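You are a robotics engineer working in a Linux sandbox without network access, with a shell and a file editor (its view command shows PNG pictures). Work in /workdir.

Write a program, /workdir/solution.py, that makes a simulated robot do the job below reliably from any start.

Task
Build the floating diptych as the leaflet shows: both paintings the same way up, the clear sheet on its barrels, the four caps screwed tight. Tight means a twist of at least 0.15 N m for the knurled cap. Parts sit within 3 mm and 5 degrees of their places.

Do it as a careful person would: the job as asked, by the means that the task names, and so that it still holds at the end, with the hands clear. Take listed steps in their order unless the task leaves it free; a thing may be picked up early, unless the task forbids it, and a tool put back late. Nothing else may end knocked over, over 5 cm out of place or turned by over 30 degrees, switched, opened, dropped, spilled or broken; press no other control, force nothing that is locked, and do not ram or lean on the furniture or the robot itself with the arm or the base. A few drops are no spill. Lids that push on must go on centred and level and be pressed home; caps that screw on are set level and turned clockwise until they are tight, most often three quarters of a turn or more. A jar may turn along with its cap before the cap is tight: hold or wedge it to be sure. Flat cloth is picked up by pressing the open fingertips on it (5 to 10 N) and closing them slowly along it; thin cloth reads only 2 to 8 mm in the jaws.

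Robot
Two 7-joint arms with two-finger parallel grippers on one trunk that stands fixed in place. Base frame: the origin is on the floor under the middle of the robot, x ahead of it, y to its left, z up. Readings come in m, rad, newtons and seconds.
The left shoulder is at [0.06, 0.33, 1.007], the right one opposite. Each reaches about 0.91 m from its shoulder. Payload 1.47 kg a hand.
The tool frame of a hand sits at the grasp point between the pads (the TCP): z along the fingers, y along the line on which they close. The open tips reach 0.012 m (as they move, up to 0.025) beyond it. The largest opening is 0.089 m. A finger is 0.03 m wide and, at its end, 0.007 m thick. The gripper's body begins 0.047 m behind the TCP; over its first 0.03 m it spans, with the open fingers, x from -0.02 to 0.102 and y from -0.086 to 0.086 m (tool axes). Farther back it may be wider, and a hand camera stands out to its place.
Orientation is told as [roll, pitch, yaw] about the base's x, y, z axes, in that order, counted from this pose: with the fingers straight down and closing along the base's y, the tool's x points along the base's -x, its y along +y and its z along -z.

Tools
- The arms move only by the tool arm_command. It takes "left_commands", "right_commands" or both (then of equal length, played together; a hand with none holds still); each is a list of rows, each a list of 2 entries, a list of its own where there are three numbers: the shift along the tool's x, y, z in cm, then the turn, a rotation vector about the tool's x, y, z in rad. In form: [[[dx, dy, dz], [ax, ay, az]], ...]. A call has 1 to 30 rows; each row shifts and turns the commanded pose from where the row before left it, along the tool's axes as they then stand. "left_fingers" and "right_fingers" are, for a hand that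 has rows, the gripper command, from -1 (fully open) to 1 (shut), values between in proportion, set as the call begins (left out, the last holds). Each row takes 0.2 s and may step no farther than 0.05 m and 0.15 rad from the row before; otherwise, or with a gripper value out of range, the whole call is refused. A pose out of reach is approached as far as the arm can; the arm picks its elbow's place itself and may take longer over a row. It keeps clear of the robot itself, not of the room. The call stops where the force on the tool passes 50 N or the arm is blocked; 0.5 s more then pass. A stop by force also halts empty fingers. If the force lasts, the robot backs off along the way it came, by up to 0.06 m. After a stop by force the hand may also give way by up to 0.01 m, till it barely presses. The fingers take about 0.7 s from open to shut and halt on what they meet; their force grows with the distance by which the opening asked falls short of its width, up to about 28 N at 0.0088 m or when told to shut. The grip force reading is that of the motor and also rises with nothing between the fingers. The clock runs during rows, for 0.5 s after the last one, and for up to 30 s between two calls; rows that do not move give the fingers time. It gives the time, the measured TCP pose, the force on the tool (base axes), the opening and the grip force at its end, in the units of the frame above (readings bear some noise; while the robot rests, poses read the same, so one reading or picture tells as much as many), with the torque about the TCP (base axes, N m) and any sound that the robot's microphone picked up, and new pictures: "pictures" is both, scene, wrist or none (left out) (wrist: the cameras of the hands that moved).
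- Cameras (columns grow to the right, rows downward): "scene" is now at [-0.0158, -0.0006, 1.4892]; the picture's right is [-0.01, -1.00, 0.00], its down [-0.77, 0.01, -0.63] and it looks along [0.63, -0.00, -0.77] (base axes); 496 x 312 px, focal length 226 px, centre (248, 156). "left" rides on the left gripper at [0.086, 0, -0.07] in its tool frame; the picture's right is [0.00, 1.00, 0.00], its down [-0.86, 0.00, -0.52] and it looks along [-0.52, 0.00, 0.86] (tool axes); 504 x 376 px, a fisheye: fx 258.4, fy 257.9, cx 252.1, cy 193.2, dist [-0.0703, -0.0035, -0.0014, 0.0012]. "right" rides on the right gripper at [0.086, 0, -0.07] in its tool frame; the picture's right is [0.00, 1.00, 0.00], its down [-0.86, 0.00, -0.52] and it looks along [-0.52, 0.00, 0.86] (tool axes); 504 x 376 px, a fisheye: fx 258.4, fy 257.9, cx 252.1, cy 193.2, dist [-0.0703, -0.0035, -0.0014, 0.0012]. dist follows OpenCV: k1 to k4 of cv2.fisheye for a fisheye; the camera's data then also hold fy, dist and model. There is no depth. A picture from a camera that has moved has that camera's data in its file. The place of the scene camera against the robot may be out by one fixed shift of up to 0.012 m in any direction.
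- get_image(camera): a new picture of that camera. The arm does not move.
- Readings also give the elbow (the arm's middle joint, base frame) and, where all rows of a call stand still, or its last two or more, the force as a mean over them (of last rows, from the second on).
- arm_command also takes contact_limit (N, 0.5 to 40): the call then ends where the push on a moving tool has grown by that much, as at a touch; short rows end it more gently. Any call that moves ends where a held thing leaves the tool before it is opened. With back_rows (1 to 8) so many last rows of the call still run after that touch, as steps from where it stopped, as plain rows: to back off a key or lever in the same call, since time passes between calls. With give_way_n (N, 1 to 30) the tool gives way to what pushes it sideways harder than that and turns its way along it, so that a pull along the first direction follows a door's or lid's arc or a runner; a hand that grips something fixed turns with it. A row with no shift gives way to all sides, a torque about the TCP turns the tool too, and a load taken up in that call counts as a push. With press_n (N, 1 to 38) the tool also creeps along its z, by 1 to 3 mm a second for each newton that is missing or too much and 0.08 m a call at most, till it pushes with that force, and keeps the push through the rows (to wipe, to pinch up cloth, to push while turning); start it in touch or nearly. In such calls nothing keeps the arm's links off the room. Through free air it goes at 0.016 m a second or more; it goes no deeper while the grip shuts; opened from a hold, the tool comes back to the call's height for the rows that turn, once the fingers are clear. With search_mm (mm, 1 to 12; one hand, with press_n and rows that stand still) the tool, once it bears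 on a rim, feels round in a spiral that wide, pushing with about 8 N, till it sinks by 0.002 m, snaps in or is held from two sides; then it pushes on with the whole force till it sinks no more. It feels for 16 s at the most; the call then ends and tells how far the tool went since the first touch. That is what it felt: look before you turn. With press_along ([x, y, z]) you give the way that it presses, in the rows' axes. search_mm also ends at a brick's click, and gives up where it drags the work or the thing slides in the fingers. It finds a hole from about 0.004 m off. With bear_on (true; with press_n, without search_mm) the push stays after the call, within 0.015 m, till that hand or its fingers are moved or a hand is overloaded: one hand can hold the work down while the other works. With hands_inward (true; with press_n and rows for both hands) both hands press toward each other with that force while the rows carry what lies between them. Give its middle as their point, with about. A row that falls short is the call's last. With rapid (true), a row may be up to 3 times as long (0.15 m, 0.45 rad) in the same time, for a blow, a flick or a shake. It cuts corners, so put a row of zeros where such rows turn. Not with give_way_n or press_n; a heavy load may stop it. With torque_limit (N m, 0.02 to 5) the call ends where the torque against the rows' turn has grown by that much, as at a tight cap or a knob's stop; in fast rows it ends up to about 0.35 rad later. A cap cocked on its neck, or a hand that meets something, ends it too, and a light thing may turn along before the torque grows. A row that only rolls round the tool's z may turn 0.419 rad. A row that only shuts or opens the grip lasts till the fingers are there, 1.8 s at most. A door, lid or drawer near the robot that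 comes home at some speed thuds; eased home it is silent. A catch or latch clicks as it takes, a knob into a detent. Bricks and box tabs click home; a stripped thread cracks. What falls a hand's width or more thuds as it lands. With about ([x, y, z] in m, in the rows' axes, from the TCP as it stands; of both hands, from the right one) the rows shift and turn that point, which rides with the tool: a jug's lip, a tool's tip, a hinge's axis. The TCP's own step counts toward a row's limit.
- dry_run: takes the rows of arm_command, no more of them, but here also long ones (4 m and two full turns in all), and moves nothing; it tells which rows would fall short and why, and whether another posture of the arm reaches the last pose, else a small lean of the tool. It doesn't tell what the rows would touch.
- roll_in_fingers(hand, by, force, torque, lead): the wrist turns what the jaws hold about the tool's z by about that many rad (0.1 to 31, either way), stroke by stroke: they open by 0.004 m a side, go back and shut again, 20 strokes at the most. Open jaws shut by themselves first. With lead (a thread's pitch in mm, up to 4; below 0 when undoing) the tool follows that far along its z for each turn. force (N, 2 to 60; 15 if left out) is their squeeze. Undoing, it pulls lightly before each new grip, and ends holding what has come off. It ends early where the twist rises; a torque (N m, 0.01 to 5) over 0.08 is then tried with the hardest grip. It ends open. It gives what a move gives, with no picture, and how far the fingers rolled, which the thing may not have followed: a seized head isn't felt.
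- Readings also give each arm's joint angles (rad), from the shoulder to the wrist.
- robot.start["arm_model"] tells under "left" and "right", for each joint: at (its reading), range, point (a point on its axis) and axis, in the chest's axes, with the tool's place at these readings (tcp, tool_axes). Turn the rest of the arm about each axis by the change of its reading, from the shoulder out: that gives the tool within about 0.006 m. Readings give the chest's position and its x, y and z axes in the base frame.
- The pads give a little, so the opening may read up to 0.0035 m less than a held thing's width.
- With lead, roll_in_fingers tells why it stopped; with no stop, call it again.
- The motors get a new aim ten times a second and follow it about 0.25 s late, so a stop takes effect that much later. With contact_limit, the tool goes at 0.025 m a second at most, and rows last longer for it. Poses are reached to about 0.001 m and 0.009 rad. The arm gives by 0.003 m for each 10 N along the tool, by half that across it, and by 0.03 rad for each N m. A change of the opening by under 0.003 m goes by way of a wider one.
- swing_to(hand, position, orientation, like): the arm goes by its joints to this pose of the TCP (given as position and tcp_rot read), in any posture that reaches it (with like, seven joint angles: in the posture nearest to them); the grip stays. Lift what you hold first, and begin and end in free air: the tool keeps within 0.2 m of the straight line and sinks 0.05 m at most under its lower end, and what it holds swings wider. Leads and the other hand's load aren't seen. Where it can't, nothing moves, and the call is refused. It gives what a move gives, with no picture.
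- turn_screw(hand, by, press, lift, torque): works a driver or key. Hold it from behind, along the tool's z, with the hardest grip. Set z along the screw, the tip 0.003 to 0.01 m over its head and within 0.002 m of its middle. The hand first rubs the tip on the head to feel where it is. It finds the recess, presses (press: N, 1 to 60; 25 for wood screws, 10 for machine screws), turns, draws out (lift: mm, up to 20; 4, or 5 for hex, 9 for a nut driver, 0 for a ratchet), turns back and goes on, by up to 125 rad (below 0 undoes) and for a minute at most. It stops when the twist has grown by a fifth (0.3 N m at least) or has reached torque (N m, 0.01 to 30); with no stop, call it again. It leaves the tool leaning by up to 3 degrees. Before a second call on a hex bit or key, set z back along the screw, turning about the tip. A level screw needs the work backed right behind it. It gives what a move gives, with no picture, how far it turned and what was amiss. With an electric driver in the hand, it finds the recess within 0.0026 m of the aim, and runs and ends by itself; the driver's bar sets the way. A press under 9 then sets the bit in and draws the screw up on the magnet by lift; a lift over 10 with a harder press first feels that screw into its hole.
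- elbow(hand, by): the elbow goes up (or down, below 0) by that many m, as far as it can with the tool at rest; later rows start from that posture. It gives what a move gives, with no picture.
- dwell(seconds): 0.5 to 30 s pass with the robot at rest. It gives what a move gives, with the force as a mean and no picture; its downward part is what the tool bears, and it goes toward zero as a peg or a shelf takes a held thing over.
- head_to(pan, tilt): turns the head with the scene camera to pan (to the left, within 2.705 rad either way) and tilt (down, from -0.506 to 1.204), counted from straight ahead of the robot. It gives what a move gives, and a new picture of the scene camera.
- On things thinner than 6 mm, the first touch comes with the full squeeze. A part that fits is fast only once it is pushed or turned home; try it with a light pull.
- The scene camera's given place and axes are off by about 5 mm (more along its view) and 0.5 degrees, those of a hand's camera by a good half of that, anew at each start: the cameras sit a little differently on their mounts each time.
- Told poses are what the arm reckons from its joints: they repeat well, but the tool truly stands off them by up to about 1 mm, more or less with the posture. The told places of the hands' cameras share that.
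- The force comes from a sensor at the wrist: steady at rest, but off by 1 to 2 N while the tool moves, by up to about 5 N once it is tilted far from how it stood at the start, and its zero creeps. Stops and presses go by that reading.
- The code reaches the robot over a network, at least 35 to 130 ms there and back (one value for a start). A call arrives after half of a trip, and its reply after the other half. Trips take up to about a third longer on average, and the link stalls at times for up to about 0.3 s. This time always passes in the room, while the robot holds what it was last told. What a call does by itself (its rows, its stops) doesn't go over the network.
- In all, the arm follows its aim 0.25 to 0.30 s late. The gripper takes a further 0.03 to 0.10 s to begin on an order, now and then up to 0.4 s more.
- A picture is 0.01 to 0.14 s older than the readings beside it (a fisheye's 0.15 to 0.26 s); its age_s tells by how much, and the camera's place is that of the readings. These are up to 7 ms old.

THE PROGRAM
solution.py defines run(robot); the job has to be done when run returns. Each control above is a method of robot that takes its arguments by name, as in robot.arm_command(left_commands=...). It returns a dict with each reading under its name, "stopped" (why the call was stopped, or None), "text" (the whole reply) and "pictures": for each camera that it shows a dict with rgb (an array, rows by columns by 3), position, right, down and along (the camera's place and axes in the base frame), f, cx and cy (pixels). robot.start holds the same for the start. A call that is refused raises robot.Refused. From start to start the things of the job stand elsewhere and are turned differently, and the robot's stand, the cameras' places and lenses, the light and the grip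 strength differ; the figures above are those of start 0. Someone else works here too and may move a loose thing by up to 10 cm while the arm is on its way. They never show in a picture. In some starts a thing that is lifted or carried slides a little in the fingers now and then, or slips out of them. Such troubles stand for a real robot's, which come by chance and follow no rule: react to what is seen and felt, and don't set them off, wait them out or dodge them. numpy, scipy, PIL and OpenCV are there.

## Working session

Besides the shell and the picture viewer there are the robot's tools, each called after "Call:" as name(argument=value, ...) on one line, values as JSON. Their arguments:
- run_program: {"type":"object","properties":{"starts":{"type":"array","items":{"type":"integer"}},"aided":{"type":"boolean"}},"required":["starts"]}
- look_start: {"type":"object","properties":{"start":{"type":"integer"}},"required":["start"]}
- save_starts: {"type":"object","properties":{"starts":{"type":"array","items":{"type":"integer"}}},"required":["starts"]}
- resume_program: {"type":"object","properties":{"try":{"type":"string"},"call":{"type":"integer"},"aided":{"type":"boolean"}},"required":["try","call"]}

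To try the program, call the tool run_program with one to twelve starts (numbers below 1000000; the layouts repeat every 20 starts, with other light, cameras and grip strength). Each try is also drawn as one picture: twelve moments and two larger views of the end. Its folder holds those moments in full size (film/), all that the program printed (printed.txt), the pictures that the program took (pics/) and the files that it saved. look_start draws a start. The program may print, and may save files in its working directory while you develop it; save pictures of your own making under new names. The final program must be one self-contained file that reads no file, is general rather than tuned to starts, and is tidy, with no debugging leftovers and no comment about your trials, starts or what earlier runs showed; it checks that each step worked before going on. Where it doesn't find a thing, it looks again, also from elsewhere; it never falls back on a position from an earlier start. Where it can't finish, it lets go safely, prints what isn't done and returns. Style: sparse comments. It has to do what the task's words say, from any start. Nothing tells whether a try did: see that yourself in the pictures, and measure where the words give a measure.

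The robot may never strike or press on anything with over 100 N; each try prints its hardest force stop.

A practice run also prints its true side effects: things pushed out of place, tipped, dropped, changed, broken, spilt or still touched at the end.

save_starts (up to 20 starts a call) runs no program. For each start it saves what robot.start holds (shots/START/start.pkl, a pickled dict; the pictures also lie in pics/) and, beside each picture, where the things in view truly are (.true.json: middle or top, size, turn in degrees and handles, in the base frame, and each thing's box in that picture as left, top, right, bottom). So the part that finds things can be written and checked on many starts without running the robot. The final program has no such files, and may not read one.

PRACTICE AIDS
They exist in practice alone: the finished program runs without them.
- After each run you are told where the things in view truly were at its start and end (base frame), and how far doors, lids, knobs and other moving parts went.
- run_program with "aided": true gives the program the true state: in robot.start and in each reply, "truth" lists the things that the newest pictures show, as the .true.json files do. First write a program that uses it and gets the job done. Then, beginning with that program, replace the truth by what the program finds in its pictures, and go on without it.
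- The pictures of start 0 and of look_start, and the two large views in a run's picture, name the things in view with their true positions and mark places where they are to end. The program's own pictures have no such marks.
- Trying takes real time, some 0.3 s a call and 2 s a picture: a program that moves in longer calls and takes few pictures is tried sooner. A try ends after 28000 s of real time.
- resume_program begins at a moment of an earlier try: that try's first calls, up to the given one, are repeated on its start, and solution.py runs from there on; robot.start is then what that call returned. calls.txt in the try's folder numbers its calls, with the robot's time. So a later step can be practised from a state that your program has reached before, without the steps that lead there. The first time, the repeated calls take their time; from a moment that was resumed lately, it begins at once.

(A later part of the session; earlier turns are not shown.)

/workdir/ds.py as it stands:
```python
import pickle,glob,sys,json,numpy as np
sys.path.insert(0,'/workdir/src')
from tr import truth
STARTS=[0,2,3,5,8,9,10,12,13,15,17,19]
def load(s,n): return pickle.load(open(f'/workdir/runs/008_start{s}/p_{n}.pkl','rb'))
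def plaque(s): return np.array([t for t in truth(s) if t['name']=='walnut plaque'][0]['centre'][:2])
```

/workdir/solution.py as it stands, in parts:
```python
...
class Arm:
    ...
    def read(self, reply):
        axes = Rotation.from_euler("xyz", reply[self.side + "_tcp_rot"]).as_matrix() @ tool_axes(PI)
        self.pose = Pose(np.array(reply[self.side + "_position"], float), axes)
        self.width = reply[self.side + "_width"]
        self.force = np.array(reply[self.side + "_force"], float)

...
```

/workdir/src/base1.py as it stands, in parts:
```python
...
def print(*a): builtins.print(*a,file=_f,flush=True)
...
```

```bash
cd /workdir && cat src/60_job.py
```

```text
# ---------------------------------------------------------------- the job

@dataclass
class Hold:
    """A part in a hand; grip is the part's pose in the tool's frame."""
    arm: Arm
    part: Part
    grip: Pose

    def tool_for(self, pose):
        return pose @ self.grip.inverse()


@dataclass
class Plan:
    cost: float
    arm: Arm
    tool: Pose
    direct: bool


def crowding(gap, wanted=0.012):
    return 60 * max(0.0, wanted - gap) + 4 * (gap < 0.003)


def is_ready(part):
    """Whether the part can go to its seat as it lies, or must first be stood level."""
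    return part.kind is PAINTING or part.kind.round and part.pose.tilt < 0.07


def grips(part):
    """Tool poses that take the part by its sides, each with a cost."""
    kind, frame, shifts = part.kind, part.pose, (0.0,)
    if kind is LYING:
        shifts = (0.004, 0.009, -0.009, 0.0)
    elif not is_ready(part):
        frame = Pose.flat(part.pose.p, heading(part.pose.R[:, 2]))
    facings = np.arange(24) * PI / 12 if kind.round and is_ready(part) else (0.0, PI)
    for facing, pitch, shift, lift in itertools.product(
            facings, (0.0, 0.15, -0.15, 0.3, -0.3, 0.45, 0.6, 0.75), shifts, (0.0, 0.003, 0.006, 0.009)):
        axes = tool_axes(facing, pitch)
        anchor = np.array([np.clip(-0.025 * pitch, -0.007, 0.007), 0, fingertip(kind.width)])
        height = kind.tip_height + lift - kind.half[2] + (0.015 - abs(anchor[0])) * abs(math.sin(pitch))
        if height < kind.half[2] - 0.004 if kind is not LYING else height < -0.002:
            tool = frame @ Pose(EZ * height + shift * tool_axes(facing)[:, 0] - axes @ anchor, axes)
            upend = 1.5 * (pitch + 0.3) + 3 * (shift < 0.003) + 20 * abs(shift - 0.004)
            yield (upend if kind is LYING else 2.5 * pitch ** 2) + 120 * lift, tool


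class Job:
    def __init__(self, robot):
        self.robot = robot
        self.scene = Scene()
        self.left, self.right = Arm(robot, "left", self.scene), Arm(robot, "right", self.scene)
        self.hold = None
        self.sheet_held = False
        self.surveys = 0
        self.tight = 0
        self.random = np.random.default_rng(0)

    def attempt(self, what, step, *arguments, tries=4):
        for _ in range(tries):
            try:
                log("==", what)
                return step(*arguments)
            except (Mishap, self.robot.Refused) as mishap:
                log("MISHAP", what, mishap)
                reason = mishap
                self.free_hands()
        raise Stuck(f"{what}: {reason}")

    def use(self, arm):
        """Takes the other hand out of the way."""
        other = self.left if arm is self.right else self.right
        if norm(other.aim.p - other.home.p) > 0.02:
            other.travel(other.home)
        return arm

    def free_hands(self):
        """Sets down what a hand still holds, and lifts the hands."""
        if self.sheet_held:
            self.return_sheet()
        hold = self.hold
        if hold and abs(hold.arm.width - hold.part.kind.width) < 0.008:
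            try:
                self.put_aside()
            except (Mishap, self.robot.Refused):
                hold.arm.move(hold.arm.aim.moved(-EZ * 0.09), contact_limit=4)
        if self.hold:
            self.hold = None
            self.scene.sightings = []
            hold.arm.let_go(hold.part.kind.opening)
        for arm in (self.left, self.right):
            arm.load = np.zeros((0, 3))
            if self.scene.board is not None and norm(arm.raised(arm.aim).p - arm.aim.p) > 0.002:
                arm.move(arm.raised(arm.aim))

    # -------- getting bearings

    def overview(self):
        """Finds the large things roughly with the head camera."""
        scene = self.scene
        for pan, tilt in ((0.0, 0.9), (0.25, 0.8), (-0.25, 1.0), (0.0, 0.7)):
            view = View(self.robot.head_to(pan=pan, tilt=tilt)["pictures"]["scene"])
            middle = np.array([0.55, 0.0, TABLE_GUESS + 2 * (BOARD[2] + PLAQUE[2])])
            plaque = search(view, empty_plaque_outline, middle, (0.3, 0.45), 0.004, yaws(0, 6, 0.08), least=0.5)
            if not plaque:
                continue
            scene.plaque = fit([view], empty_plaque_outline, plaque[0][1], level_spread(0.01, 1e-5, 0.1), (3, 2)).pose
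            base = scene.plaque.p - EZ * 2 * PLAQUE[2]
            board = search(view, board_outline, base, 0.15, 0.005, yaws(0, 10, 0.02), least=0.3)
            leaflet = search(view, functools.partial(leaflet_outline, share=0.3), base + [0.22, 0, -2 * BOARD[2]],
                             (0.17, 0.3), 0.005, yaws(0, 9, 0.05), least=0.45)
            sheets = search(view.without([scene.plaque.at(corners(PLAQUE + 0.01))]), sheet_outline, base + EZ * 0.047,
                            (0.15, 0.45), 0.004, yaws(0, 5, 0.08), count=3, least=0.08)
            log("overview", plaque[0][0], [s for s, _ in board], [s for s, _ in leaflet], [(round(s, 2), p.p) for s, p in sheets])
            if board and leaflet and sheets:
                scene.board = board[0][1]
                scene.leaflet = fit([view], leaflet_outline, leaflet[0][1], level_spread(0.01, 1e-5, 0.05), (4, 3, 2)).pose
                return [scene.plaque.inverse() @ pose for _, pose in sheets]
        raise Stuck("the plaque, the board, the leaflet or the sheet is not to be seen")

    def view_of(self, arm, target, facing, height, pitch=0.0, opening=FULL_OPENING):
        """A picture with the target in its middle and the fingertips about height over it."""
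        axes = tool_axes(facing, pitch)
        pose = arm.leaning(Pose(target + axes @ [0.5 * height - 0.02, 0, -height], axes), target)
        for _ in range(15):
            if self.scene.from_leaflet(arm.points(pose, opening or arm.width)).min() > 0.03:
                break
            pose = pose.moved(-self.scene.leaflet.R[:, 0] * 0.015)
        self.use(arm).travel(pose, opening)
        return arm.look()

    def calibrate(self, arm):
        """Fits the camera's mount and the plaque's pose to pictures from several sides."""
        scene, views = self.scene, []
        outward = heading(scene.plaque.p - arm.shoulder)
        for twist, height, pitch, aside in ((0, 0.14, 0, 0), (-1.9, 0.11, 0, 0), (0, 0.11, 0, -0.07),
                                            (0, 0.11, 0.55, 0), (0, 0.11, 0, 0.07), (1.9, 0.11, 0, 0)):
            views.append(self.view_of(arm, scene.plaque.at(EY * aside), outward - arm.sign * twist, height, pitch))
            if len(views) == 1:
                found = search(views[0], empty_plaque_outline, scene.plaque.p, 0.13, 0.002, yaws(scene.plaque.yaw, 10, 0.04), least=0.3)
                if not found:
                    self.overview()
                    raise Mishap("the plaque is not where it was seen")
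                shift = found[0][1].p - scene.plaque.p
                scene.plaque = found[0][1]
                if norm(shift) < 0.035:
                    scene.board, scene.leaflet = scene.board.moved(shift), scene.leaflet.moved(shift)
        spread = [0.01, 0.01, 0.02, 0.002, 0.002, 0.05]
        found = fit(views, plaque_outline, scene.plaque, spread, (12, 8, 4, 2, 2), mount=arm.mount, blur=1e-3)
        log("calibrate", arm.side, found.pose.p, rotvec(found.pose.R) * 1000, round(found.share, 2), found.mount * 1000)
        if not found.good(0.6, 200):
            raise Mishap("the pictures of the plaque disagree")
        rise = EZ * (found.pose.p[2] - scene.plaque.p[2])
        scene.board, scene.leaflet = scene.board.moved(rise), scene.leaflet.moved(rise)
        arm.mount, scene.plaque = found.mount, found.pose.levelled()
        return views

    def find_sheet(self, guesses):
        scene = self.scene
        for guess in guesses:
            arm = self.left if scene.plaque.local(guess.p)[1] > -0.1 else self.right
            for _ in range(2):
                view = self.view_of(arm, guess.p, guess.yaw, 0.115)
                view = view.without([scene.plaque.at(corners(PLAQUE + 0.003) - EZ * PLAQUE[2])])
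                for _, pose in search(view, sheet_outline, guess.p, 0.13, 0.002, yaws(guess.yaw, 10, 0.04), least=0.25):
                    found = fit([view], sheet_outline, pose, level_spread(0.005, 0.003, 0.05), (5, 3, 2))
                    log("sheet", found.pose.p, round(found.pose.yaw, 3), round(found.share, 2), found.count)
                    if found.good(0.65, 50) and apart(pose.p, guess.p) < 0.03:
                        scene.sheet = found.pose
                        return
                    guess = pose
        raise Mishap("the clear sheet is not to be seen")

    def survey(self):
        """Looks over the table for loose parts; later rounds look from other sides and farther."""
        scene, later = self.scene, self.surveys > 0
        self.surveys += 1
        spots = [(self.right, -0.06, 0.03), (self.right, -0.08, -0.19), (self.right, -0.07, -0.43),
                 (self.right, 0.14, -0.45), (self.right, 0.12, -0.27)]
        if self.surveys % 3 == 0:
            spots += [(self.left, 0.04, 0.13), (self.left, -0.08, 0.33)]
        views = []
        for arm, x, y in spots:
            spot = scene.board.at([x, y, 0]) + later * self.random.normal(0, 0.025, 3) * [1, 1, 0]
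            facing = scene.board.yaw + arm.sign * (PI / 2 if self.surveys % 2 else 0.5)
            views.append((spot, self.view_of(arm, spot, facing, 0.22, -0.25)))
        if not later:
            pictures = [view for _, view in views]
            board = fit(pictures, board_outline, scene.board, level_spread(0.02, 1e-5, 0.03), (16, 8, 4, 2))
            leaflet = fit(pictures, leaflet_outline, scene.leaflet, level_spread(0.01, 1e-5, 0.04), (12, 6, 3, 2))
            log("board", board.pose.p, round(board.pose.yaw, 3), round(board.share, 2), "leaflet", leaflet.pose.p, round(leaflet.pose.yaw, 3), round(leaflet.share, 2), leaflet.pose.p - scene.leaflet.p)
            scene.board = board.pose if board.good(0.4) else scene.board
            scene.leaflet = leaflet.pose if leaflet.good(0.4) else scene.leaflet
        scene.sightings = []
        for spot, view in views:
            scene.spot(view, (PAINTING, BARREL, CAP, LYING), spot, 0.22, on_plaque=later)
        log("survey", [(p.name + "L" * (p.kind is LYING), p.pose.p, round(p.score, 2)) for p in scene.loose], len(scene.sightings))

    def get_bearings(self):
        for arm in (self.left, self.right):
            arm.swing_home()
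        sheets = self.overview()
        self.attempt("calibrating the left camera", self.calibrate, self.left)
        self.attempt("finding the sheet", self.find_sheet, [self.scene.plaque @ pose for pose in sheets], tries=2)
        self.attempt("calibrating the right camera", self.calibrate, self.right)

    def refind_plaque(self, arm):
        for twist, height in ((0.0, 0.16), (-1.2 * arm.sign, 0.22)):
            view = self.view_of(arm, self.scene.plaque.p, heading(self.scene.plaque.p - arm.shoulder) + twist, height,
                                opening=None if self.hold else FULL_OPENING)
            if self.scene.track_plaque(view, self.load_hulls(arm)) is not None:
                return
        raise Mishap("the plaque is not to be seen")

    def load_hulls(self, arm):
        hulls = [arm.pose.at(arm.load)] if len(arm.load) else []
        if self.scene.sheet_on:
            sheet = self.scene.plaque.moved(EZ * (BARREL_H + SHEET[2]))
            hulls += [sheet.at(n * d + t * along + corners(0.0065 * np.abs(t) + 0.0015 * np.abs(n) + 0.003 * EZ))
                      for n, d, t, length in sides(SHEET) for along in np.arange(-length, length + 0.01, 0.01)]
        return hulls

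    # -------- picking up

    def seat_tool(self, hold, seat):
        """The best tool pose that puts the held part on its seat, with its cost."""
        arm, kind, options = hold.arm, hold.part.kind, []
        for yaw in np.arange(24) * PI / 12 if kind.round else [0.0]:
            tool = hold.tool_for(self.scene.plaque @ seat @ Pose.flat([0, 0, 0], yaw))
            if arm.reaches(tool) and arm.reaches(tool.moved(EZ * 0.055)):
                options.append((0.15 * arm.posture(tool)[1] ** 2, tool))
        best = (math.inf, None)
        for cost, tool in sorted(options, key=lambda option: option[0]):
            if cost < best[0]:
                gap = self.scene.room(tool.at(hand_points(round(kind.width + 0.008, 3))), but=hold.part)
                best = min(best, (cost + 100 * max(0.0, 0.003 - gap) + 10 * (gap < -0.003), tool), key=lambda option: option[0])
        return best

    def plan_pick(self, part, seat, near=None):
        """The cheapest grip that is clear of everything; near is a tool pose to keep close to."""
        scene, kind, best = self.scene, part.kind, Plan(math.inf, None, None, False)
        seat_costs = {}
        for arm in (self.right, self.left):
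            options = []
            for cost, tool in grips(part):
                turn = 0.3 * tool.angle_to(near) if near else self.random.uniform(0, 0.05)
                if apart(tool.p, arm.shoulder) < 0.9:
                    options.append((cost + turn + 0.03 * arm.posture(tool)[1] ** 2 + 0.8 * (arm is self.left), tool))
            for cost, tool in sorted(options, key=lambda option: option[0]):
                if cost >= best.cost:
                    break
                if not (arm.reaches(tool) and arm.reaches(tool.moved(EZ * 0.07))):
                    continue
                points = arm.points(tool, kind.opening, kind.width)
                if scene.headroom(points) < 0.002:
                    continue
                leaflet = scene.from_leaflet(np.r_[points, points + EZ * 0.07]).min()
                cost += crowding(scene.room(points, but=part)) + crowding(leaflet, 0.03) + 10 * (leaflet < 0)
                direct = is_ready(part)
                if direct and cost < best.cost:
                    grip = tool.inverse() @ part.pose
                    key = (arm, *np.round(np.r_[grip.p, grip.R[:, 0 if kind is PAINTING else 2]], 3))
                    if key not in seat_costs:
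                        seat_costs[key] = self.seat_tool(Hold(arm, part, grip), seat)[0]
                    direct = seat_costs[key] < 3
                    cost += min(seat_costs[key], 3)
                if cost < best.cost:
                    best = Plan(cost, arm, tool, direct)
        return best

    def choose(self, name, seat):
        for _ in range(4):
            parts = [part for part in self.scene.loose if part.name == name]
            if len(parts) == KIT[name] - sum(other.name == name for other in self.scene.seats) or parts and self.surveys:
                plans = [(self.plan_pick(part, seat), part) for part in parts]
                plan, part = min(plans, key=lambda pair: pair[0].cost + 3 * (not is_ready(pair[1])) - 4 * min(pair[1].rank(), 0.2))
                if plan.cost < 12:
                    return part, plan
            self.survey()
        raise Mishap(f"no {name} is to be seen that a hand can get at")

    def approach(self, name, seat):
        """Goes over a part and looks at it until the grip planned on it holds still."""
        scene = self.scene
        part, plan = self.choose(name, seat)
        for _ in range(8):
            log("plan", part.name, part.pose.p, plan.arm.side, round(plan.cost, 2), plan.direct, "lean/twist", plan.arm.posture(plan.tool))
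            arm = self.use(plan.arm)
            arm.travel(arm.raised(plan.tool, part.kind.width), part.kind.opening)
            view = arm.look()
            if not scene.examine(view, part) or part.name != name:
                if part.name == name:
                    scene.forget(part)
                scene.spot(view, [kind for kind in (PAINTING, BARREL, CAP, LYING) if kind.name == part.kind.name], part.pose.p, 0.13)
                part, plan = self.choose(name, seat)
                continue
            scene.spot(view, (PAINTING, BARREL, CAP), part.pose.p, 0.08)
            before, plan = plan, self.plan_pick(part, seat, plan.tool)
            if plan.cost >= 12:
                raise Mishap(f"no hand can get at the {name}")
            if plan.arm is arm and apart(plan.tool.p, before.tool.p) < 0.015 and plan.tool.angle_to(before.tool) < 0.3:
                return part, plan
        raise Mishap(f"the {name} can't be made out")

    def pick(self, part, plan):
        arm, kind = plan.arm, part.kind
        arm.settle(plan.tool.moved(EZ * 0.028))
        if arm.lower(arm.pose.p[2] - plan.tool.p[2], force=5) and arm.pose.p[2] > plan.tool.p[2] + 0.002:
            raise Mishap("the fingers met something on the way down")
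        arm.set_fingers(kind.width - 0.008)
        if abs(arm.width - kind.width) > 0.0035:
            arm.let_go(kind.opening)
            raise Mishap(f"the fingers missed the {part.name}")
        grip = plan.tool.inverse() @ part.pose
        grip.p += (plan.tool.p[2] - arm.pose.p[2]) * EZ @ plan.tool.R
        grip.p[1] = 0.0
        self.hold = Hold(arm, part, grip)
        arm.load = grip.at(corners(kind.half))
        if is_ready(part):
            self.measure_grip(arm.look(), resting=True)
        if arm.move(arm.raised(arm.aim)):
            raise Mishap(f"the {part.name} slipped out")

    def measure_grip(self, view, resting=False):
        """Sees how the part sits in the fingers; gives how far it has slid or turned there."""
        hold, kind = self.hold, self.hold.part.kind
        arm = hold.arm
        if abs(arm.width - kind.width) > 0.0035:
            raise Mishap(f"the {hold.part.name} is no longer held as it was")
        before = arm.pose @ hold.grip
        across = arm.pose.R[:, 1]
        axes = np.stack([unit(np.cross(across, EZ)), across, np.cross(unit(np.cross(across, EZ)), across)], 1)
        steady = [0.002, 0.0004, 1e-5, 1e-5, 1e-5, 1e-5] if kind.round else [0.002, 0.0004, 1e-5, 0.003, 0.003, 0.01]
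        found = fit([view], kind.outline, before, steady, (4, 3, 2), axes)
        slid = norm(found.pose.p - before.p)
        log("grip", "rest" if resting else "air", (found.pose.p - before.p) @ axes * 1000, round(found.share, 2), found.count)
        if not found.good(0.7, 9) or slid > (0.003 if resting else 0.001):
            for _, start in search(view, kind.outline, before.p, 0.02, 0.001, [before.R], top=kind.face):
                found = fit([view], kind.outline, start, [0.005, 0.001, 0.005, 0.01, 0.15, 0.01], (8, 5, 3, 2, 2), axes)
            slid = max(norm(found.pose.p - before.p), 0.03 * found.pose.angle_to(before))
            log("grip SLID", (found.pose.p - before.p) @ axes * 1000, rotvec(found.pose.R @ before.R.T) @ axes, round(found.share, 2), found.count)
            if not found.good(0.55, 9):
                raise Mishap(f"the {hold.part.name} can't be made out in the fingers")
        hold.grip = arm.pose.inverse() @ found.pose
        arm.load = hold.grip.at(corners(kind.half))
        return slid

    def put_aside(self):
        """Sets the held part down on a free spot; a barrel that lay on its side is stood up."""
        scene, hold = self.scene, self.hold
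        arm, part, kind = hold.arm, hold.part, hold.part.kind
        pitch = math.asin(arm.aim.R[2, 0])
        offset = (hold.grip.p - EZ * fingertip(kind.width)) @ tool_axes(0.0, pitch)[0]
        upend = kind is LYING and pitch < 0.05 and offset < -0.0015
        options = []
        for x, y, twist in itertools.product(np.arange(-0.12, 0.3, 0.03), np.arange(-0.56, 0.15, 0.035),
                                             (0.0,) if upend else (0.0, 1.0, -1.0, 1.7, -1.7)):
            spot = scene.board.at([x, y, 0])
            margin = kind.half[0] + 0.02
            if len({scene.height(spot + nudge) for nudge in corners(margin)}) > 1 or scene.height(spot) > scene.board.p[2] + 0.001:
                continue
            outward = heading(spot - arm.shoulder)
            axes = tool_axes(outward + twist, 1.05 if upend else pitch)
            pose = Pose(spot, axes @ hold.grip.R)
            if kind is PAINTING:
                pose = pose.levelled()
            pose.p[2] = scene.height(spot) + kind.extent(pose.R, EZ)
            askew = 0.0 if kind.round or upend else max(0.0, abs(wrap(pose.yaw - outward)) - 1.8) * (kind is PAINTING)
            options.append((3 * apart(spot, scene.plaque.p) + 0.1 * abs(twist) + 2 * askew
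                            + 12 * max(0.0, (0.56 if upend else 0.38) - apart(spot, arm.shoulder)), pose))
        for _, pose in sorted(options, key=lambda option: option[0]):
            tool = hold.tool_for(pose)
            if scene.room(pose.at(corners(kind.half)), but=part) > 0.04 and arm.reaches(tool) and arm.reaches(tool.moved(EZ * 0.07)):
                points = arm.points(tool, kind.opening)
                if scene.room(points, but=part) > 0.015 and scene.headroom(points) > -0.003:
                    break
        else:
            raise Mishap("there is no free spot on the table")
        log("aside", part.name, pose.p, upend, arm.posture(tool))
        arm.travel(tool)
        arm.move(tool.moved(EZ * 0.025))
        arm.lower(0.034, force=3)
        pose = arm.pose @ hold.grip
        part.kind = BARREL if upend else kind
        part.pose = Pose.flat([*pose.p[:2], scene.height(pose.p) + part.kind.half[2]], 0.0 if part.kind.round else pose.yaw)
        self.hold = None
        arm.let_go(kind.opening)

    # -------- building in

    def hover(self, seat):
        """Brings the held part over its seat, and measures both from there."""
        hold, scene = self.hold, self.scene
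        for _ in range(4):
            tool = self.seat_tool(hold, seat)[1]
            if tool is None:
                raise Mishap("the seat is out of reach with this grip")
            hold.arm.travel(tool)
            view = hold.arm.look()
            slid = self.measure_grip(view)
            moved = scene.track_plaque(view, self.load_hulls(hold.arm))
            if moved is None:
                self.refind_plaque(hold.arm)
            elif max(moved, slid) < 0.004:
                target = scene.plaque @ seat
                if hold.part.kind.round:
                    target = Pose(target.p, (hold.arm.aim @ hold.grip).levelled().R)
                return hold.tool_for(target)
        raise Mishap("the seat keeps shifting")

    def insert(self, seat):
        """Lowers the held part into its pocket or onto its stud, feeling for the way in if it is held up."""
        arm, kind = self.hold.arm, self.hold.part.kind
        entry = {PAINTING: 2 * POCKET[2], BARREL: STUD_HEIGHT, CAP: 0.005}[kind]
        tool = self.hover(seat)

        def short():
            return arm.pose.p[2] - tool.p[2]

        arm.settle(tool.moved(EZ * (entry + 0.005)))
        arm.lower(short() + 0.004)
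        log("insert", round(short() * 1000, 1), (arm.pose.p - tool.p) * 1000)
        if short() > max(entry - 0.005, entry / 2):
            arm.feel_for_hole(3, 5)
            log("searched", round(short() * 1000, 1), (arm.pose.p - tool.p) * 1000)
        if short() > max(entry - 0.005, entry / 2):
            arm.move(arm.raised(arm.aim))
            raise Mishap(f"the {self.hold.part.name} won't go in")
        if kind is BARREL and short() > 0.002:
            arm.lower(short() + 0.001, force=7, give_way_n=2)
        self.hold.part.pose = self.scene.plaque @ seat
        self.hold = None
        arm.let_go(kind.width + 0.008)

    def is_seated(self, arm, part, seat):
        scene, kind = self.scene, part.kind
        view = arm.look()
        scene.track_plaque(view, self.load_hulls(arm))
        place = scene.plaque @ seat
        outline = (lambda eye: kind.outline(eye)[:1]) if kind is BARREL else kind.outline
        spread = [0.003, 0.003, 0.001, 0.05, 0.05, 0.05] if kind is PAINTING else level_spread(0.002, 1e-5, 1e-5)
        found = fit([view], outline, place, spread, (5, 3, 2))
        log("seated?", part.name, (found.pose.p - place.p) * 1000, rotvec(found.pose.R @ place.R.T) * 57.3, round(found.share, 2), found.count)
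        return found.good(0.5, 9) and apart(found.pose.p, place.p) < 0.002 and found.pose.angle_to(place) < 0.035

    def install(self, name, seat):
        for _ in range(4):
            part, plan = self.approach(name, seat)
            self.pick(part, plan)
            if plan.direct:
                break
            self.put_aside()
        else:
            raise Mishap(f"the {name} can't be brought into a good grip")
        self.insert(seat)
        if not self.is_seated(plan.arm, part, seat):
            if part.kind is not PAINTING:
                self.scene.sightings = []
            raise Mishap(f"the {name} is not on its seat")
        self.scene.forget(part)
        self.scene.seats.append(Part(part.kind, seat, name))
```

```bash
cd /workdir && cat > chk.py <<'EOF'
import ast,builtins,sys,symtable
src=open('/workdir/solution.py').read()
st=symtable.symtable(src,'s','exec')
glob={s.get_name() for s in st.get_symbols() if s.is_assigned() or s.is_imported() or s.is_namespace()}
used=set()
def walk(t):
    for s in t.get_symbols():
        if s.is_global() and s.is_referenced():
            used.add(s.get_name())
            if s.get_name() not in glob and not hasattr(builtins,s.get_name()): print('undefined',s.get_name(),'in',t.get_name())
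        if t.get_type()=='function' and s.is_local() and not s.is_referenced() and not s.is_parameter() and s.get_name()!='_' and not any(c for c in t.get_children() if s.get_name() in [x.get_name() for x in c.get_symbols()]): print('unused local',s.get_name(),'in',t.get_name())
    for c in t.get_children(): walk(c)
walk(st)
print('unused globals',sorted(glob-used))
tree=ast.parse(src)
attrs={n.attr for n in ast.walk(tree) if isinstance(n,ast.Attribute) and isinstance(n.ctx,ast.Load)}
for c in tree.body:
    if isinstance(c,ast.ClassDef):
        for f in c.body:
            if isinstance(f,ast.FunctionDef) and f.name not in attrs and not f.name.startswith('__'): print('unused method',c.name,f.name)
print('long lines',sum(len(l)>120 for l in src.splitlines()))
EOF
python chk.py; ls runs; cat mont.py; cat vt.py; cat tr.py
```

```text
unused local tip in finger_blocks
unused local half in finger_blocks
unused local out in turned_outline
unused local run in turned_outline
unused local ranked in loose
unused local back in leaflet_hull
unused local covers in note
unused local count in move
unused local sheet in load_hulls
unused local middle in carry_sheet
unused local s in picture
unused globals ['ANY']
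long lines 38
002_start1
003_start7
004_start0
005_start7
006_start7
007_start7
008_start0
008_start10
008_start12
008_start13
008_start15
008_start17
008_start19
008_start2
008_start3
008_start5
008_start8
008_start9
import sys,pickle,numpy as np,cv2
from PIL import Image
# usage: mont.py out scale cols rot files...
out,sc,cols,rot=sys.argv[1],float(sys.argv[2]),int(sys.argv[3]),int(sys.argv[4])
ims=[]
for f in sys.argv[5:]:
    if f.endswith('.pkl'):
        p=pickle.load(open(f,'rb')); im=Image.fromarray(p[0]['rgb'])
    else: im=Image.open(f).convert('RGB')
    if rot: im=im.rotate(180)
    im=im.resize((int(im.width*sc),int(im.height*sc)),Image.LANCZOS)
    a=np.array(im); cv2.putText(a,f.split('/')[-1],(4,14),0,0.5,(255,255,0),1); ims.append(Image.fromarray(a))
w=max(i.width for i in ims);h=max(i.height for i in ims)
W=Image.new('RGB',(w*cols,h*((len(ims)+cols-1)//cols)))
for k,i in enumerate(ims): W.paste(i,(w*(k%cols),h*(k//cols)))
W.save(out)
import glob,sys,os
sys.path.insert(0,'/workdir')
for f in sorted(glob.glob('/workdir/src/[1-4]*_*.py')): exec(compile(open(f).read(),f,'exec'))
from ds import *
from PIL import Image
np.set_printoptions(precision=2,suppress=True,linewidth=170)
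def tool_of(l,h): return Pose(np.array(l[h+'_position']),Rotation.from_euler('xyz',l[h+'_tcp_rot']).as_matrix()@tool_axes(PI))
def mk(p,l,h='right',mount=None):
    if 'dist' not in p: return View(p)
    return View(p,mount,tool_of(l,h),l[h+'_width'])
def draw(v,outline,pose,sc=2,crop=None,reach=2,txt=''):
    im=v.image.copy(); im[v.clear==0]=im[v.clear==0]*0.7+[50,0,0]
    im=cv2.resize(im.clip(0,255).astype(np.uint8),None,fx=sc,fy=sc,interpolation=cv2.INTER_CUBIC)
    if outline is not None:
        local,normal,found,w,_=find_edges(v,pose,outline,reach)
        uv=v.project(pose.at(local)); r=((found-uv)*normal).sum(1)
        for a,ri,wi in zip(uv,r,w):
            cv2.circle(im,tuple(((a+0.5)*sc-0.5).round().astype(int).tolist()),1,(0,255,0) if abs(ri)<0.9 and wi>0.15 else (255,0,0),-1)
    if crop:
        c=((v.project(pose.p)+0.5)*sc).round().astype(int); k=crop*sc
        im=np.pad(im,((k,k),(k,k),(0,0)))[max(0,c[1]):max(0,c[1])+2*k,max(0,c[0]):max(0,c[0])+2*k]
        im=np.pad(im,((0,2*k-im.shape[0]),(0,2*k-im.shape[1]),(0,0)))
    im=np.ascontiguousarray(im); cv2.putText(im,txt,(2,12),0,0.4,(255,255,0),1)
    return im
def grid(ims,cols,out='/workdir/v/a.png'):
    ims=list(ims); h=max(i.shape[0] for i in ims); w=max(i.shape[1] for i in ims)
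    ims=[np.pad(i,((0,h-i.shape[0]),(0,w-i.shape[1]),(0,0))) for i in ims]
    ims+=[np.zeros_like(ims[0])]*(-len(ims)%cols)
    Image.fromarray(np.vstack([np.hstack(ims[i:i+cols]) for i in range(0,len(ims),cols)])).save(out)
import json,sys
def truth(s):
    out={}
    for c in ('scene','left','right'):
        for t in json.load(open(f'shots/{s}/pics/000_{c}.true.json'))['things']:
            out[(t['name'],tuple(t['centre']))]=t
    return list(out.values())
if __name__=='__main__':
  for s in range(20):
    print('--',s)
    for t in sorted(truth(s),key=lambda t:t['name']): print('  ',t['name'][:14].ljust(14),t['centre'],t['yaw'],t['tilt'],t['foot_top_z'],t['size'] if t['name'][0] in 'bw' else '', [k for k in t if k not in('name','centre','yaw','tilt','foot_top_z','size','box')] or '')
```

View /workdir/start0/pics/000_scene.png

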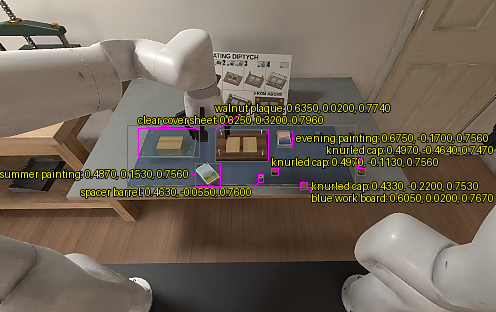

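Call:
run_program(starts=[36,38,27])

```text
start 36: the program ran to its end; ended at 355 s after 212 calls; force stops 0; side effects: none; picture: runs/009_start36/film.png
truly, at the start (base frame, m): summer painting middle [0.411, -0.188, 0.756], turned 61.0 degrees; evening painting middle [0.568, -0.465, 0.756], turned 63.0 degrees; clear cover sheet middle [0.575, 0.27, 0.796], turned -90.0 degrees; spacer barrel middle [0.594, -0.267, 0.76], turned -99.0 degrees; spacer barrel middle [0.443, -0.446, 0.76], turned -85.0 degrees; spacer barrel middle [0.527, -0.358, 0.76], turned 65.0 degrees; spacer barrel middle [0.485, -0.356, 0.76], turned 117.0 degrees; knurled cap middle [0.53, -0.231, 0.756], turned 160.0 degrees; knurled cap middle [0.823, -0.431, 0.747], turned 10.0 degrees; knurled cap middle [0.666, -0.323, 0.756], turned -23.0 degrees; knurled cap middle [0.674, -0.256, 0.756], turned 157.0 degrees; blue work board middle [0.555, -0.03, 0.767], turned -90.0 degrees; walnut plaque middle [0.585, -0.03, 0.774], turned -90.0 degrees
truly, at the end (base frame, m): summer painting middle [0.585, 0.007, 0.77], turned -91.0 degrees; evening painting middle [0.585, -0.067, 0.77], turned -90.0 degrees; clear cover sheet middle [0.581, 0.206, 0.791], turned -90.0 degrees; spacer barrel middle [0.646, 0.06, 0.778], turned -80.0 degrees; spacer barrel middle [0.645, -0.121, 0.778], turned -56.0 degrees; spacer barrel middle [0.525, -0.119, 0.778], turned 101.0 degrees; spacer barrel middle [0.526, 0.06, 0.778], turned -170.0 degrees; knurled cap middle [0.53, -0.231, 0.756], turned 160.0 degrees; knurled cap middle [0.823, -0.431, 0.747], turned 10.0 degrees; knurled cap middle [0.666, -0.323, 0.756], turned -23.0 degrees; knurled cap middle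 [0.674, -0.256, 0.756], turned 157.0 degrees
Not finished, stopped at laying the sheet: the sheet is not where it was expected.

start 38: the program ran to its end; ended at 445 s after 220 calls; force stops 0; side effects: none; picture: runs/009_start38/film.png
truly, at the start (base frame, m): summer painting middle [0.381, 0.039, 0.756], turned 98.0 degrees; evening painting middle [0.596, -0.098, 0.756], turned 0.0 degrees; clear cover sheet middle [0.525, 0.42, 0.796], turned -90.0 degrees; spacer barrel middle [0.584, -0.202, 0.76], turned -61.0 degrees; spacer barrel middle [0.668, -0.302, 0.76], turned 3.0 degrees; spacer barrel middle [0.648, -0.17, 0.76], turned 73.0 degrees; spacer barrel middle [0.438, -0.231, 0.76], turned 114.0 degrees; knurled cap middle [0.605, -0.301, 0.756], turned 35.0 degrees; knurled cap middle [0.354, -0.096, 0.756], turned -170.0 degrees; knurled cap middle [0.518, -0.294, 0.756], turned 143.0 degrees; knurled cap middle [0.45, -0.306, 0.756], turned 12.0 degrees; walnut plaque middle [0.535, 0.12, 0.774], turned -90.0 degrees; blue work board middle [0.505, 0.12, 0.767], turned -90.0 degrees
truly, at the end (base frame, m): summer painting middle [0.478, -0.055, 0.756], turned -114.0 degrees; evening painting middle [0.596, -0.098, 0.756], turned 0.0 degrees; clear cover sheet middle [0.525, 0.42, 0.796], turned -90.0 degrees; spacer barrel middle [0.584, -0.202, 0.76], turned -61.0 degrees; spacer barrel middle [0.668, -0.302, 0.76], turned 3.0 degrees; spacer barrel middle [0.648, -0.17, 0.76], turned 73.0 degrees; spacer barrel middle [0.438, -0.231, 0.76], turned 114.0 degrees; knurled cap middle [0.605, -0.301, 0.756], turned 35.0 degrees; knurled cap middle [0.354, -0.096, 0.756], turned -170.0 degrees; knurled cap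 middle [0.518, -0.294, 0.756], turned 143.0 degrees; knurled cap middle [0.45, -0.306, 0.756], turned 12.0 degrees
Not finished, stopped at setting the summer painting: the summer won't go in.

start 27: the program ran to its end; ended at 312 s after 172 calls; force stops 0; side effects: none; picture: runs/009_start27/film.png
truly, at the start (base frame, m): summer painting middle [0.402, -0.081, 0.756], turned 12.0 degrees; evening painting middle [0.61, -0.127, 0.753], turned 109.0 degrees; clear cover sheet middle [0.425, 0.42, 0.796], turned -90.0 degrees; spacer barrel middle [0.52, -0.288, 0.76], turned 152.0 degrees; spacer barrel middle [0.244, -0.135, 0.76], turned -147.0 degrees; spacer barrel middle [0.303, 0.104, 0.76], turned -130.0 degrees; spacer barrel middle [0.448, -0.279, 0.76], turned -84.0 degrees; knurled cap middle [0.407, -0.211, 0.756], turned -79.0 degrees; knurled cap middle [0.226, -0.058, 0.747], turned -50.0 degrees; knurled cap middle [0.317, -0.24, 0.756], turned 124.0 degrees; knurled cap middle [0.568, -0.278, 0.756], turned -29.0 degrees; walnut plaque middle [0.435, 0.12, 0.774], turned -90.0 degrees; blue work board middle [0.405, 0.12, 0.767], turned -90.0 degrees; diptych leaflet middle [0.713, 0.193, 0.873], turned -86.0 degrees
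truly, at the end (base frame, m): summer painting middle [0.43, 0.161, 0.77], turned -88.0 degrees; evening painting middle [0.431, 0.088, 0.77], turned -88.0 degrees; clear cover sheet middle [0.425, 0.42, 0.796], turned -90.0 degrees; spacer barrel middle [0.372, 0.033, 0.778], turned -168.0 degrees; spacer barrel middle [0.488, 0.217, 0.778], turned -133.0 degrees; spacer barrel middle [0.367, 0.214, 0.778], turned -146.0 degrees; spacer barrel middle [0.493, 0.037, 0.778], turned -59.0 degrees; knurled cap middle [0.407, -0.211, 0.756], turned -79.0 degrees; knurled cap middle [0.226, -0.058, 0.747], turned -50.0 degrees; knurled cap middle [0.317, -0.24, 0.756], turned 124.0 degrees; knurled cap middle [0.568, -0.278, 0.756], turned -29.0 degrees
Not finished, stopped at laying the sheet: the sheet is not where it was expected.
```

```bash
cd /workdir && cut -c1-230 runs/009_start36/log.txt | head -150
```

```text
3 overview 0.8488 (0.6521) (0.7047) ((0.36 [0.5868 0.2789 0.7960]) (0.24 [0.6788 0.0789 0.7960]) (0.2 [0.6788 -0.1251 0.7960]))
3 == calibrating the left camera
4    move ((l [0.6408 -0.0489 0.9070] [0.0750 -0.5214 -0.0001] 2 [0.2000 0.0000 -0.2000] 0.0889))  13.1 
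5    pic 1 left
6    move ((l [0.6032 0.0006 0.8777] [-0.2284 -0.2410 0.6999] 6 [-0.1000 -0.2000 0.2000] 0.0889))  17.2 
7    pic 2 left
8    move ((l [0.6170 -0.1165 0.8799] [-0.4360 0.1251 0.4682] 3 [-0.1000 -0.3000 -0.1000] 0.0889))  21.2 
9    pic 3 left
10    move ((l [0.5712 -0.0179 0.8802] [-0.4570 0.0900 1.1282] 5 [0.0000 0.0000 0.0000] 0.0889))  23.2 
11    pic 4 left
12    move ((l [0.6237 0.0173 0.8774] [-0.2298 -0.5086 0.3999] 3 [0.0000 0.0000 -0.2000] 0.0889))  25.1 
13    pic 5 left
14    move ((l [0.5665 -0.0549 0.8780] [-0.7713 -0.2385 0.9999] 2 [0.2000 0.2000 0.0000] 0.0889))  29.1 
15    pic 6 left
15 calibrate left [0.5834 -0.0298 0.7651] [-1.0 -2.3 0.4] 0.89 [3.6 5.0 3.1 -3.7 -0.1 -2.0]
15 == finding the sheet
16    move ((l [0.6093 0.2701 0.9103] [-0.4365 -0.0559 1.1691] 2 [-0.2000 -0.1000 -0.1000] 0.0889))  34.7 
17    pic 7 left
17 sheet [0.5748 0.2702 0.7975] 0 1 125
17 == calibrating the right camera
18    move ((l [0.2991 0.5302 1.0282] [-0.8000 0.2000 1.1000] 4 [0.1000 0.0000 0.0000] 0.0889))  38.1 
19    move ((r [0.6263 -0.0048 0.9058] [-0.4422 0.0932 0.6691] 3 [-0.1000 0.6000 0.3000] 0.0889))  42.2 
20    pic 8 right
21    move ((r [0.5883 -0.0623 0.8764] [0.2677 -0.1709 1.2691] 5 [0.1000 0.6000 0.2000] 0.0889))  46.3 
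22    pic 9 right
23    move ((r [0.6114 -0.0803 0.8759] [-0.3550 0.0560 0.7691] 4 [0.2000 0.5000 0.4000] 0.0889))  50.3 
24    pic 10 right
25    move ((r [0.5571 -0.0415 0.8783] [-0.2782 0.0291 1.0973] 1 [0.3000 0.5000 0.9000] 0.0889))  52.2 
26    pic 11 right
27    move ((r [0.6116 0.0600 0.8765] [-0.1 0.4 1.4] 6 [-0.2000 0.3000 0.6000] 0.0889))  54.2 
28    pic 12 right
29    move ((r [0.5545 -0.0046 0.8766] [-0.6 0.1 1.5] 1 [-0.1000 0.6000 0.4000] 0.0889))  58.2 
30    pic 13 right
30 calibrate right [0.5843 -0.0304 0.7681] [1.9 -3.3 -3.3] 0.85 [4.2 -0.2 5.5 1.1 -2.0 2.0]
30 == setting the summer painting
31    move ((r [0.5073 -0.1374 0.9421] [-0.5306 0.3175 1.0703] 5 [0.2000 0.2000 0.4000] 0.0889))  65 
32    move ((r [0.5072 -0.1375 0.9421] [-0.6306 0.2175 1.0703] 4 [0.1000 0.0000 0.3000] 0.0889))  66.1 
33    pic 14 right
34    move ((r [0.4875 -0.3573 0.9425] [-0.3 0.4 1.5] 4 [0.3000 0.1000 0.7000] 0.0889))  68.2 
35    pic 15 right
36    move ((r [0.4974 -0.5978 0.9426] [-0.4 -0.1 1.6] 5 [0.2000 0.2000 0.3000] 0.0889))  70.7 
37    pic 16 right
38    move ((r [0.6786 -0.6045 0.9492] [-0.8 0.6 1.5] 2 [0.4000 0.2000 0.4000] 0.0889))  72.9 
39    pic 17 right
40    move ((r [0.6874 -0.4368 0.9422] [-0.4306 0.9175 1.1703] 6 [0.0000 0.0000 0.3000] 0.0889))  74.9 
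41    pic 18 right
41 board [0.5553 -0.0300 0.7501] -0.003 0.81 leaflet [0.7597 0.0475 0.7411] 0.129 0.8 [-0.0161 -0.0042 0.0000]
41 read summer {'summer': -0.7, 'evening': 0.37}
41 read summer {'summer': -0.09, 'evening': 0.09}
41 read evening {'summer': -0.16, 'evening': 0.18}
41 read evening {'summer': -0.12, 'evening': 0.17}
41 read summer {'summer': -0.68, 'evening': 0.33}
41 read summer {'summer': 0.03, 'evening': 0.0}
41 read evening {'summer': 0.2, 'evening': -0.52}
41 read summer {'summer': -0.04, 'evening': 0.02}
41 read evening {'summer': -0.01, 'evening': 0.05}
41 read evening {'summer': 0.01, 'evening': 0.04}
41 read evening {'summer': 0.21, 'evening': -0.5}
41 read evening {'summer': 0.0, 'evening': 0.01}
41 read evening {'summer': 0.2, 'evening': -0.52}
41 read summer {'summer': 0.23, 'evening': -0.18}
41 read summer {'summer': -0.01, 'evening': -0.01}
41 read evening {'summer': 0.01, 'evening': -0.02}
41 survey ((summer [0.4100 -0.1897 0.7576] 0.48) (evening [0.5673 -0.4665 0.7576] 0.43) (barrel [0.5266 -0.3595 0.7611] 0.47) (barrel [0.4843 -0.3574 0.7611] 0.46) (barrel [0.5943 -0.2680 0.7611] 0.44) (barrel [0.4428 -0.4462 0.76
41 plan summer [0.4100 -0.1897 0.7576] right 0.21 True lean/twist ([0.0000 0.0000 -0.0000] 2.261)
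42    move ((r [0.4421 -0.2189 0.8551] [-0.6 -0.0 1.3] 6 [0.1000 0.3000 0.5000] 0.0741))  85 
43    move ((r [0.4097 -0.1893 0.8439] [-0.3 0.4 1.8] 7 [0.2000 0.3000 0.2000] 0.0741))  86.9 
44    pic 19 right
44 examine summer ((1.04 0 1 123) (1 0 1 123)) 0.8 [0.4103 -0.1884 0.7576] 2.64
44 read summer {'summer': 0.74, 'evening': -0.25}
44 read summer {'summer': -0.74, 'evening': 0.25}
44 read evening {'summer': 0.0, 'evening': -0.1}
44 read summer {'summer': -0.04, 'evening': 0.01}
44 read evening {'summer': 0.0, 'evening': -0.09}
45    move ((r [0.4098 -0.1886 0.8078] [-0.5 -0.2 1.7] 6 [0.1000 0.2000 0.3000] 0.0741))  88.5 
46    move ((r [0.4104 -0.1887 0.8077] [-0.4 -0.4 1.6] 6 [-0.3000 0.3000 0.4000] 0.0741))  89.3 
47    move ((r [0.4107 -0.1882 0.7782] [-0.1 0.1 1.6] 6 [0.0000 0.2000 0.6000] 0.0741)) {'contact_limit': 5} 91.1 
48    move ((r [0.4108 -0.1883 0.7783] [0.0 -0.0 1.7] 6 [0.1000 0.4000 0.6000] 0.0562))  92.8 
49    pic 20 right
49 grip rest [0.5463 -0.2495 0.0026] 0.65 55
49 grip SLID [-0.6 -0.4 1.4] [0.0017 0.0015 0.0011] 0.9 76
50    move ((r [0.4104 -0.1879 0.8493] [-0.4 0.4 2.2] 6 [0.1000 -0.1000 0.2000] 0.0562))  94.2 
51    move ((r [0.5841 0.0058 0.8489] [0.2 -0.3 2.0] 3 [0.2000 0.3000 0.2000] 0.0562))  100.8 
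52    pic 21 right
52 grip air [0.1098 0.4664 -0.0016] 0.88 74
52 plaque [1.1173 -0.4678 0.0033] -0.0048 0.96 108 [0.0626 0.0810]
53    move ((r [0.5858 0.0060 0.8021] [0.5 -0.1 2.2] 4 [0.1000 0.3000 0.3000] 0.0562))  102.4 
54    move ((r [0.5846 0.0060 0.8016] [-0.1 -0.2 1.7] 3 [0.2000 0.2000 -0.1000] 0.0562))  103.3 
55    move ((r [0.5848 0.0063 0.7922] [0.1 0.1 6.9] 3 [-0.3000 0.6000 1.3000] 0.0562)) {'contact_limit': 4.0} 104.7 stopped in row 3 (right hand): the force on the tool changed by as much as was asked; the 
55 insert 1.3 [-0.4693 0.1979 1.2591]
56    move ((r [0.5849 0.0063 0.7923] [0.1613 0.0958 0.1000] 4 [0.0000 0.5000 0.3000] 0.064))  106.3 
57    move ((r [0.5850 0.0067 0.8405] [0.2613 0.4958 -0.0444] 4 [0.1000 0.4000 0.5000] 0.064))  107.8 
58    pic 22 right
58 plaque [-0.4237 0.1969 0.0048] -0.0018 0.85 110 [0.0588 0.0987]
58 seated? summer [-0.4826 -0.0150 0.6664] [0.0841 0.0198 -0.6091] 1 123
58 == setting the evening painting
58 plan evening [0.5673 -0.4665 0.7576] right 1.11 True lean/twist ([-0.0000 -0.0000 0.0000] -0.2013)
59    move ((r [0.5668 -0.4665 0.8433] [-0.4598 0.0307 1.1626] 6 [0.2000 -0.2000 0.5000] 0.0741))  111.2 
60    pic 23 right
60 examine evening ((1.02 0 1 123) (1 0.01 1 123) (1 0.01 1 123) (0.66 0.31 0.66 67) (1 0.01 1 123)) 0.8 [0.5683 -0.4651 0.7576] 2.68
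60 read evening {'summer': -0.21, 'evening': 0.53}
60 read evening {'summer': 0.21, 'evening': -0.53}
60 read evening {'summer': -0.0, 'evening': -0.01}
61    move ((r [0.5675 -0.4650 0.8070] [-0.7984 0.0892 0.8626] 6 [0.0000 0.0000 0.6000] 0.0741))  112.8 
62    move ((r [0.5685 -0.4650 0.8070] [-0.5969 0.1784 0.8626] 6 [-0.1000 0.2000 0.3000] 0.0741))  113.6 
63    move ((r [0.5688 -0.4650 0.7780] [-0.2969 0.1784 0.7253] 6 [0.0000 0.0000 0.6000] 0.0741)) {'contact_limit': 5} 115.5 
64    move ((r [0.5687 -0.4649 0.7779] [-0.3969 0.2784 0.6253] 6 [0.0000 0.3000 0.6000] 0.0562))  117.3 
65    pic 24 right
65 grip rest [0.6900 0.1401 0.0022] 0.62 53
65 grip SLID [-0.4 0.5 1.5] [-0.0112 -0.0070 0.0021] 0.94 79
66    move ((r [0.5687 -0.4657 0.8477] [-0.3969 -0.5216 0.6390] 6 [0.2000 0.3000 0.1000] 0.0562))  118.7 
67    move ((r [0.5825 -0.1450 0.8464] [0.1381 -0.2819 -0.3770] 2 [0.0000 0.1000 0.2000] 0.0562))  125.4 
68    move ((r [0.5859 -0.0682 0.8464] [0.3798 0.2180 -0.0219] 4 [0.0000 0.0000 0.0000] 0.0562))  127.4 
69    pic 25 right
69 grip air [-0.2065 -0.6782 -0.0010] 0.98 83
69 plaque [-1.4 0.3 0.0] -0.002 0.82 93 [0.0577 0.0920]
70    move ((r [0.5845 -0.0671 0.8002] [0.2007 0.3157 0.7581] 6 [0.2000 0.0000 -0.1000] 0.0562))  129 
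71    move ((r [0.5850 -0.0672 0.7920] [0.7 0.2 6.3] 5 [-0.1000 0.3000 0.8000] 0.0562)) {'contact_limit': 4.0} 130.3 stopped in row 3 (right hand): the force on the tool changed by as much as was asked; the 
71 insert 1.6 [0.7 0.2 1.6]
72    move ((r [0.5839 -0.0672 0.7918] [-0.3993 0.2157 -0.2000] 5 [0.0000 0.1000 0.6000] 0.064))  132 
73    move ((r [0.5841 -0.0669 0.8407] [-0.1993 0.5157 -0.1371] 6 [0.1000 0.5000 0.6000] 0.064))  133.4 
74    pic 26 right
74 plaque [0.0900 0.0911 0.0047] -0.0008 0.92 119 [0.0533 0.0959]
74 seated? evening [0.3975 0.2097 0.7941] [-0.2259 0.4594 -0.3821] 1 123
74 == setting a barrel
74 plan barrel [0.5943 -0.2680 0.7611] right 0 True lean/twist ([-0.0000 0.0000 0.0000] 0.1462)
75    move ((r [0.5943 -0.2677 0.8461] [-0.0283 0.2652 0.5626] 4 [0.2000 0.4000 0.4000] 0.0339))  139.5 
76    pic 27 right
76 examine barrel ((1.03 0 1 40)) 0.87 [0.5939 -0.2674 0.7611] 0
77    move ((r [0.5933 -0.2674 0.8103] [-0.5670 -0.0310 -0.2374] 3 [-0.1000 0.2000 0.8000] 0.0339))  141.2 
78    move ((r [0.5946 -0.2674 0.8106] [0.1660 -0.0619 0.0626] 3 [0.2000 0.1000 0.6000] 0.0339))  142 
79    move ((r [0.5939 -0.2674 0.7824] [-0.5340 -0.0619 -0.0747] 3 [0.0000 0.1000 0.1000] 0.0339)) {'contact_limit': 5} 143.9 
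80    move ((r [0.5939 -0.2674 0.7825] [-0.5340 -0.0619 0.0253] 3 [0.0000 0.2000 0.2000] 0.0183))  145.5 
81    pic 28 right
81 grip rest [1.2774 0.0473 0.0003] 1 29
82    move ((r [0.5953 -0.2671 0.8517] [0.8660 0.2381 -0.7971] 3 [0.2000 0.4000 0.4000] 0.0183))  147.5 
83    move ((r [0.6459 0.0600 0.8520] [0.9937 -0.3206 -0.4971] 8 [0.0000 -0.1000 0.3000] 0.0183))  150.9 
84    pic 29 right
84 grip air [-0.0018 -0.2550 0.0001] 0.76 22
84 plaque [0.9059 -0.5334 0.0015] 0.0013 0.96 104 [0.0779 0.0921]
85    move ((r [0.6460 0.0598 0.8374] [0.2490 0.1101 -1.1123] 8 [-0.1000 0.2000 -0.1000] 0.0183))  152.1 
86    move ((r [0.6457 0.0600 0.8006] [-0.1 0.3 3.0] 8 [-0.3000 0.1000 1.0000] 0.0183)) {'contact_limit': 4.0} 154.8 stopped in row 9 (right hand): the force on the tool changed by as much as was asked; the 
86 insert 0.1 [-0.0510 0.3101 0.0877]
87    move ((r [0.6457 0.0601 0.8006] [-0.0510 0.4101 0.0000] 8 [0.0000 -0.2000 0.5000] 0.0265))  156.4 
88    move ((r [0.6457 0.0595 0.8459] [-0.0510 -0.1899 0.4226] 8 [-0.1000 0.0000 0.4000] 0.0265))  157.6 
89    pic 30 right
89 plaque [0.0847 0.1457 0.0012] -0.0004 0.95 99 [0.0761 0.0961]
89 seated? barrel [0.9031 0.5191 0.0000] [-0.0000 0.0000 -0.0000] 0.92 22
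89 == setting a barrel
89 plan barrel [0.4428 -0.4462 0.7611] right 0 True lean/twist ([0.0000 0.0000 -0.0000] 0.0329)
```

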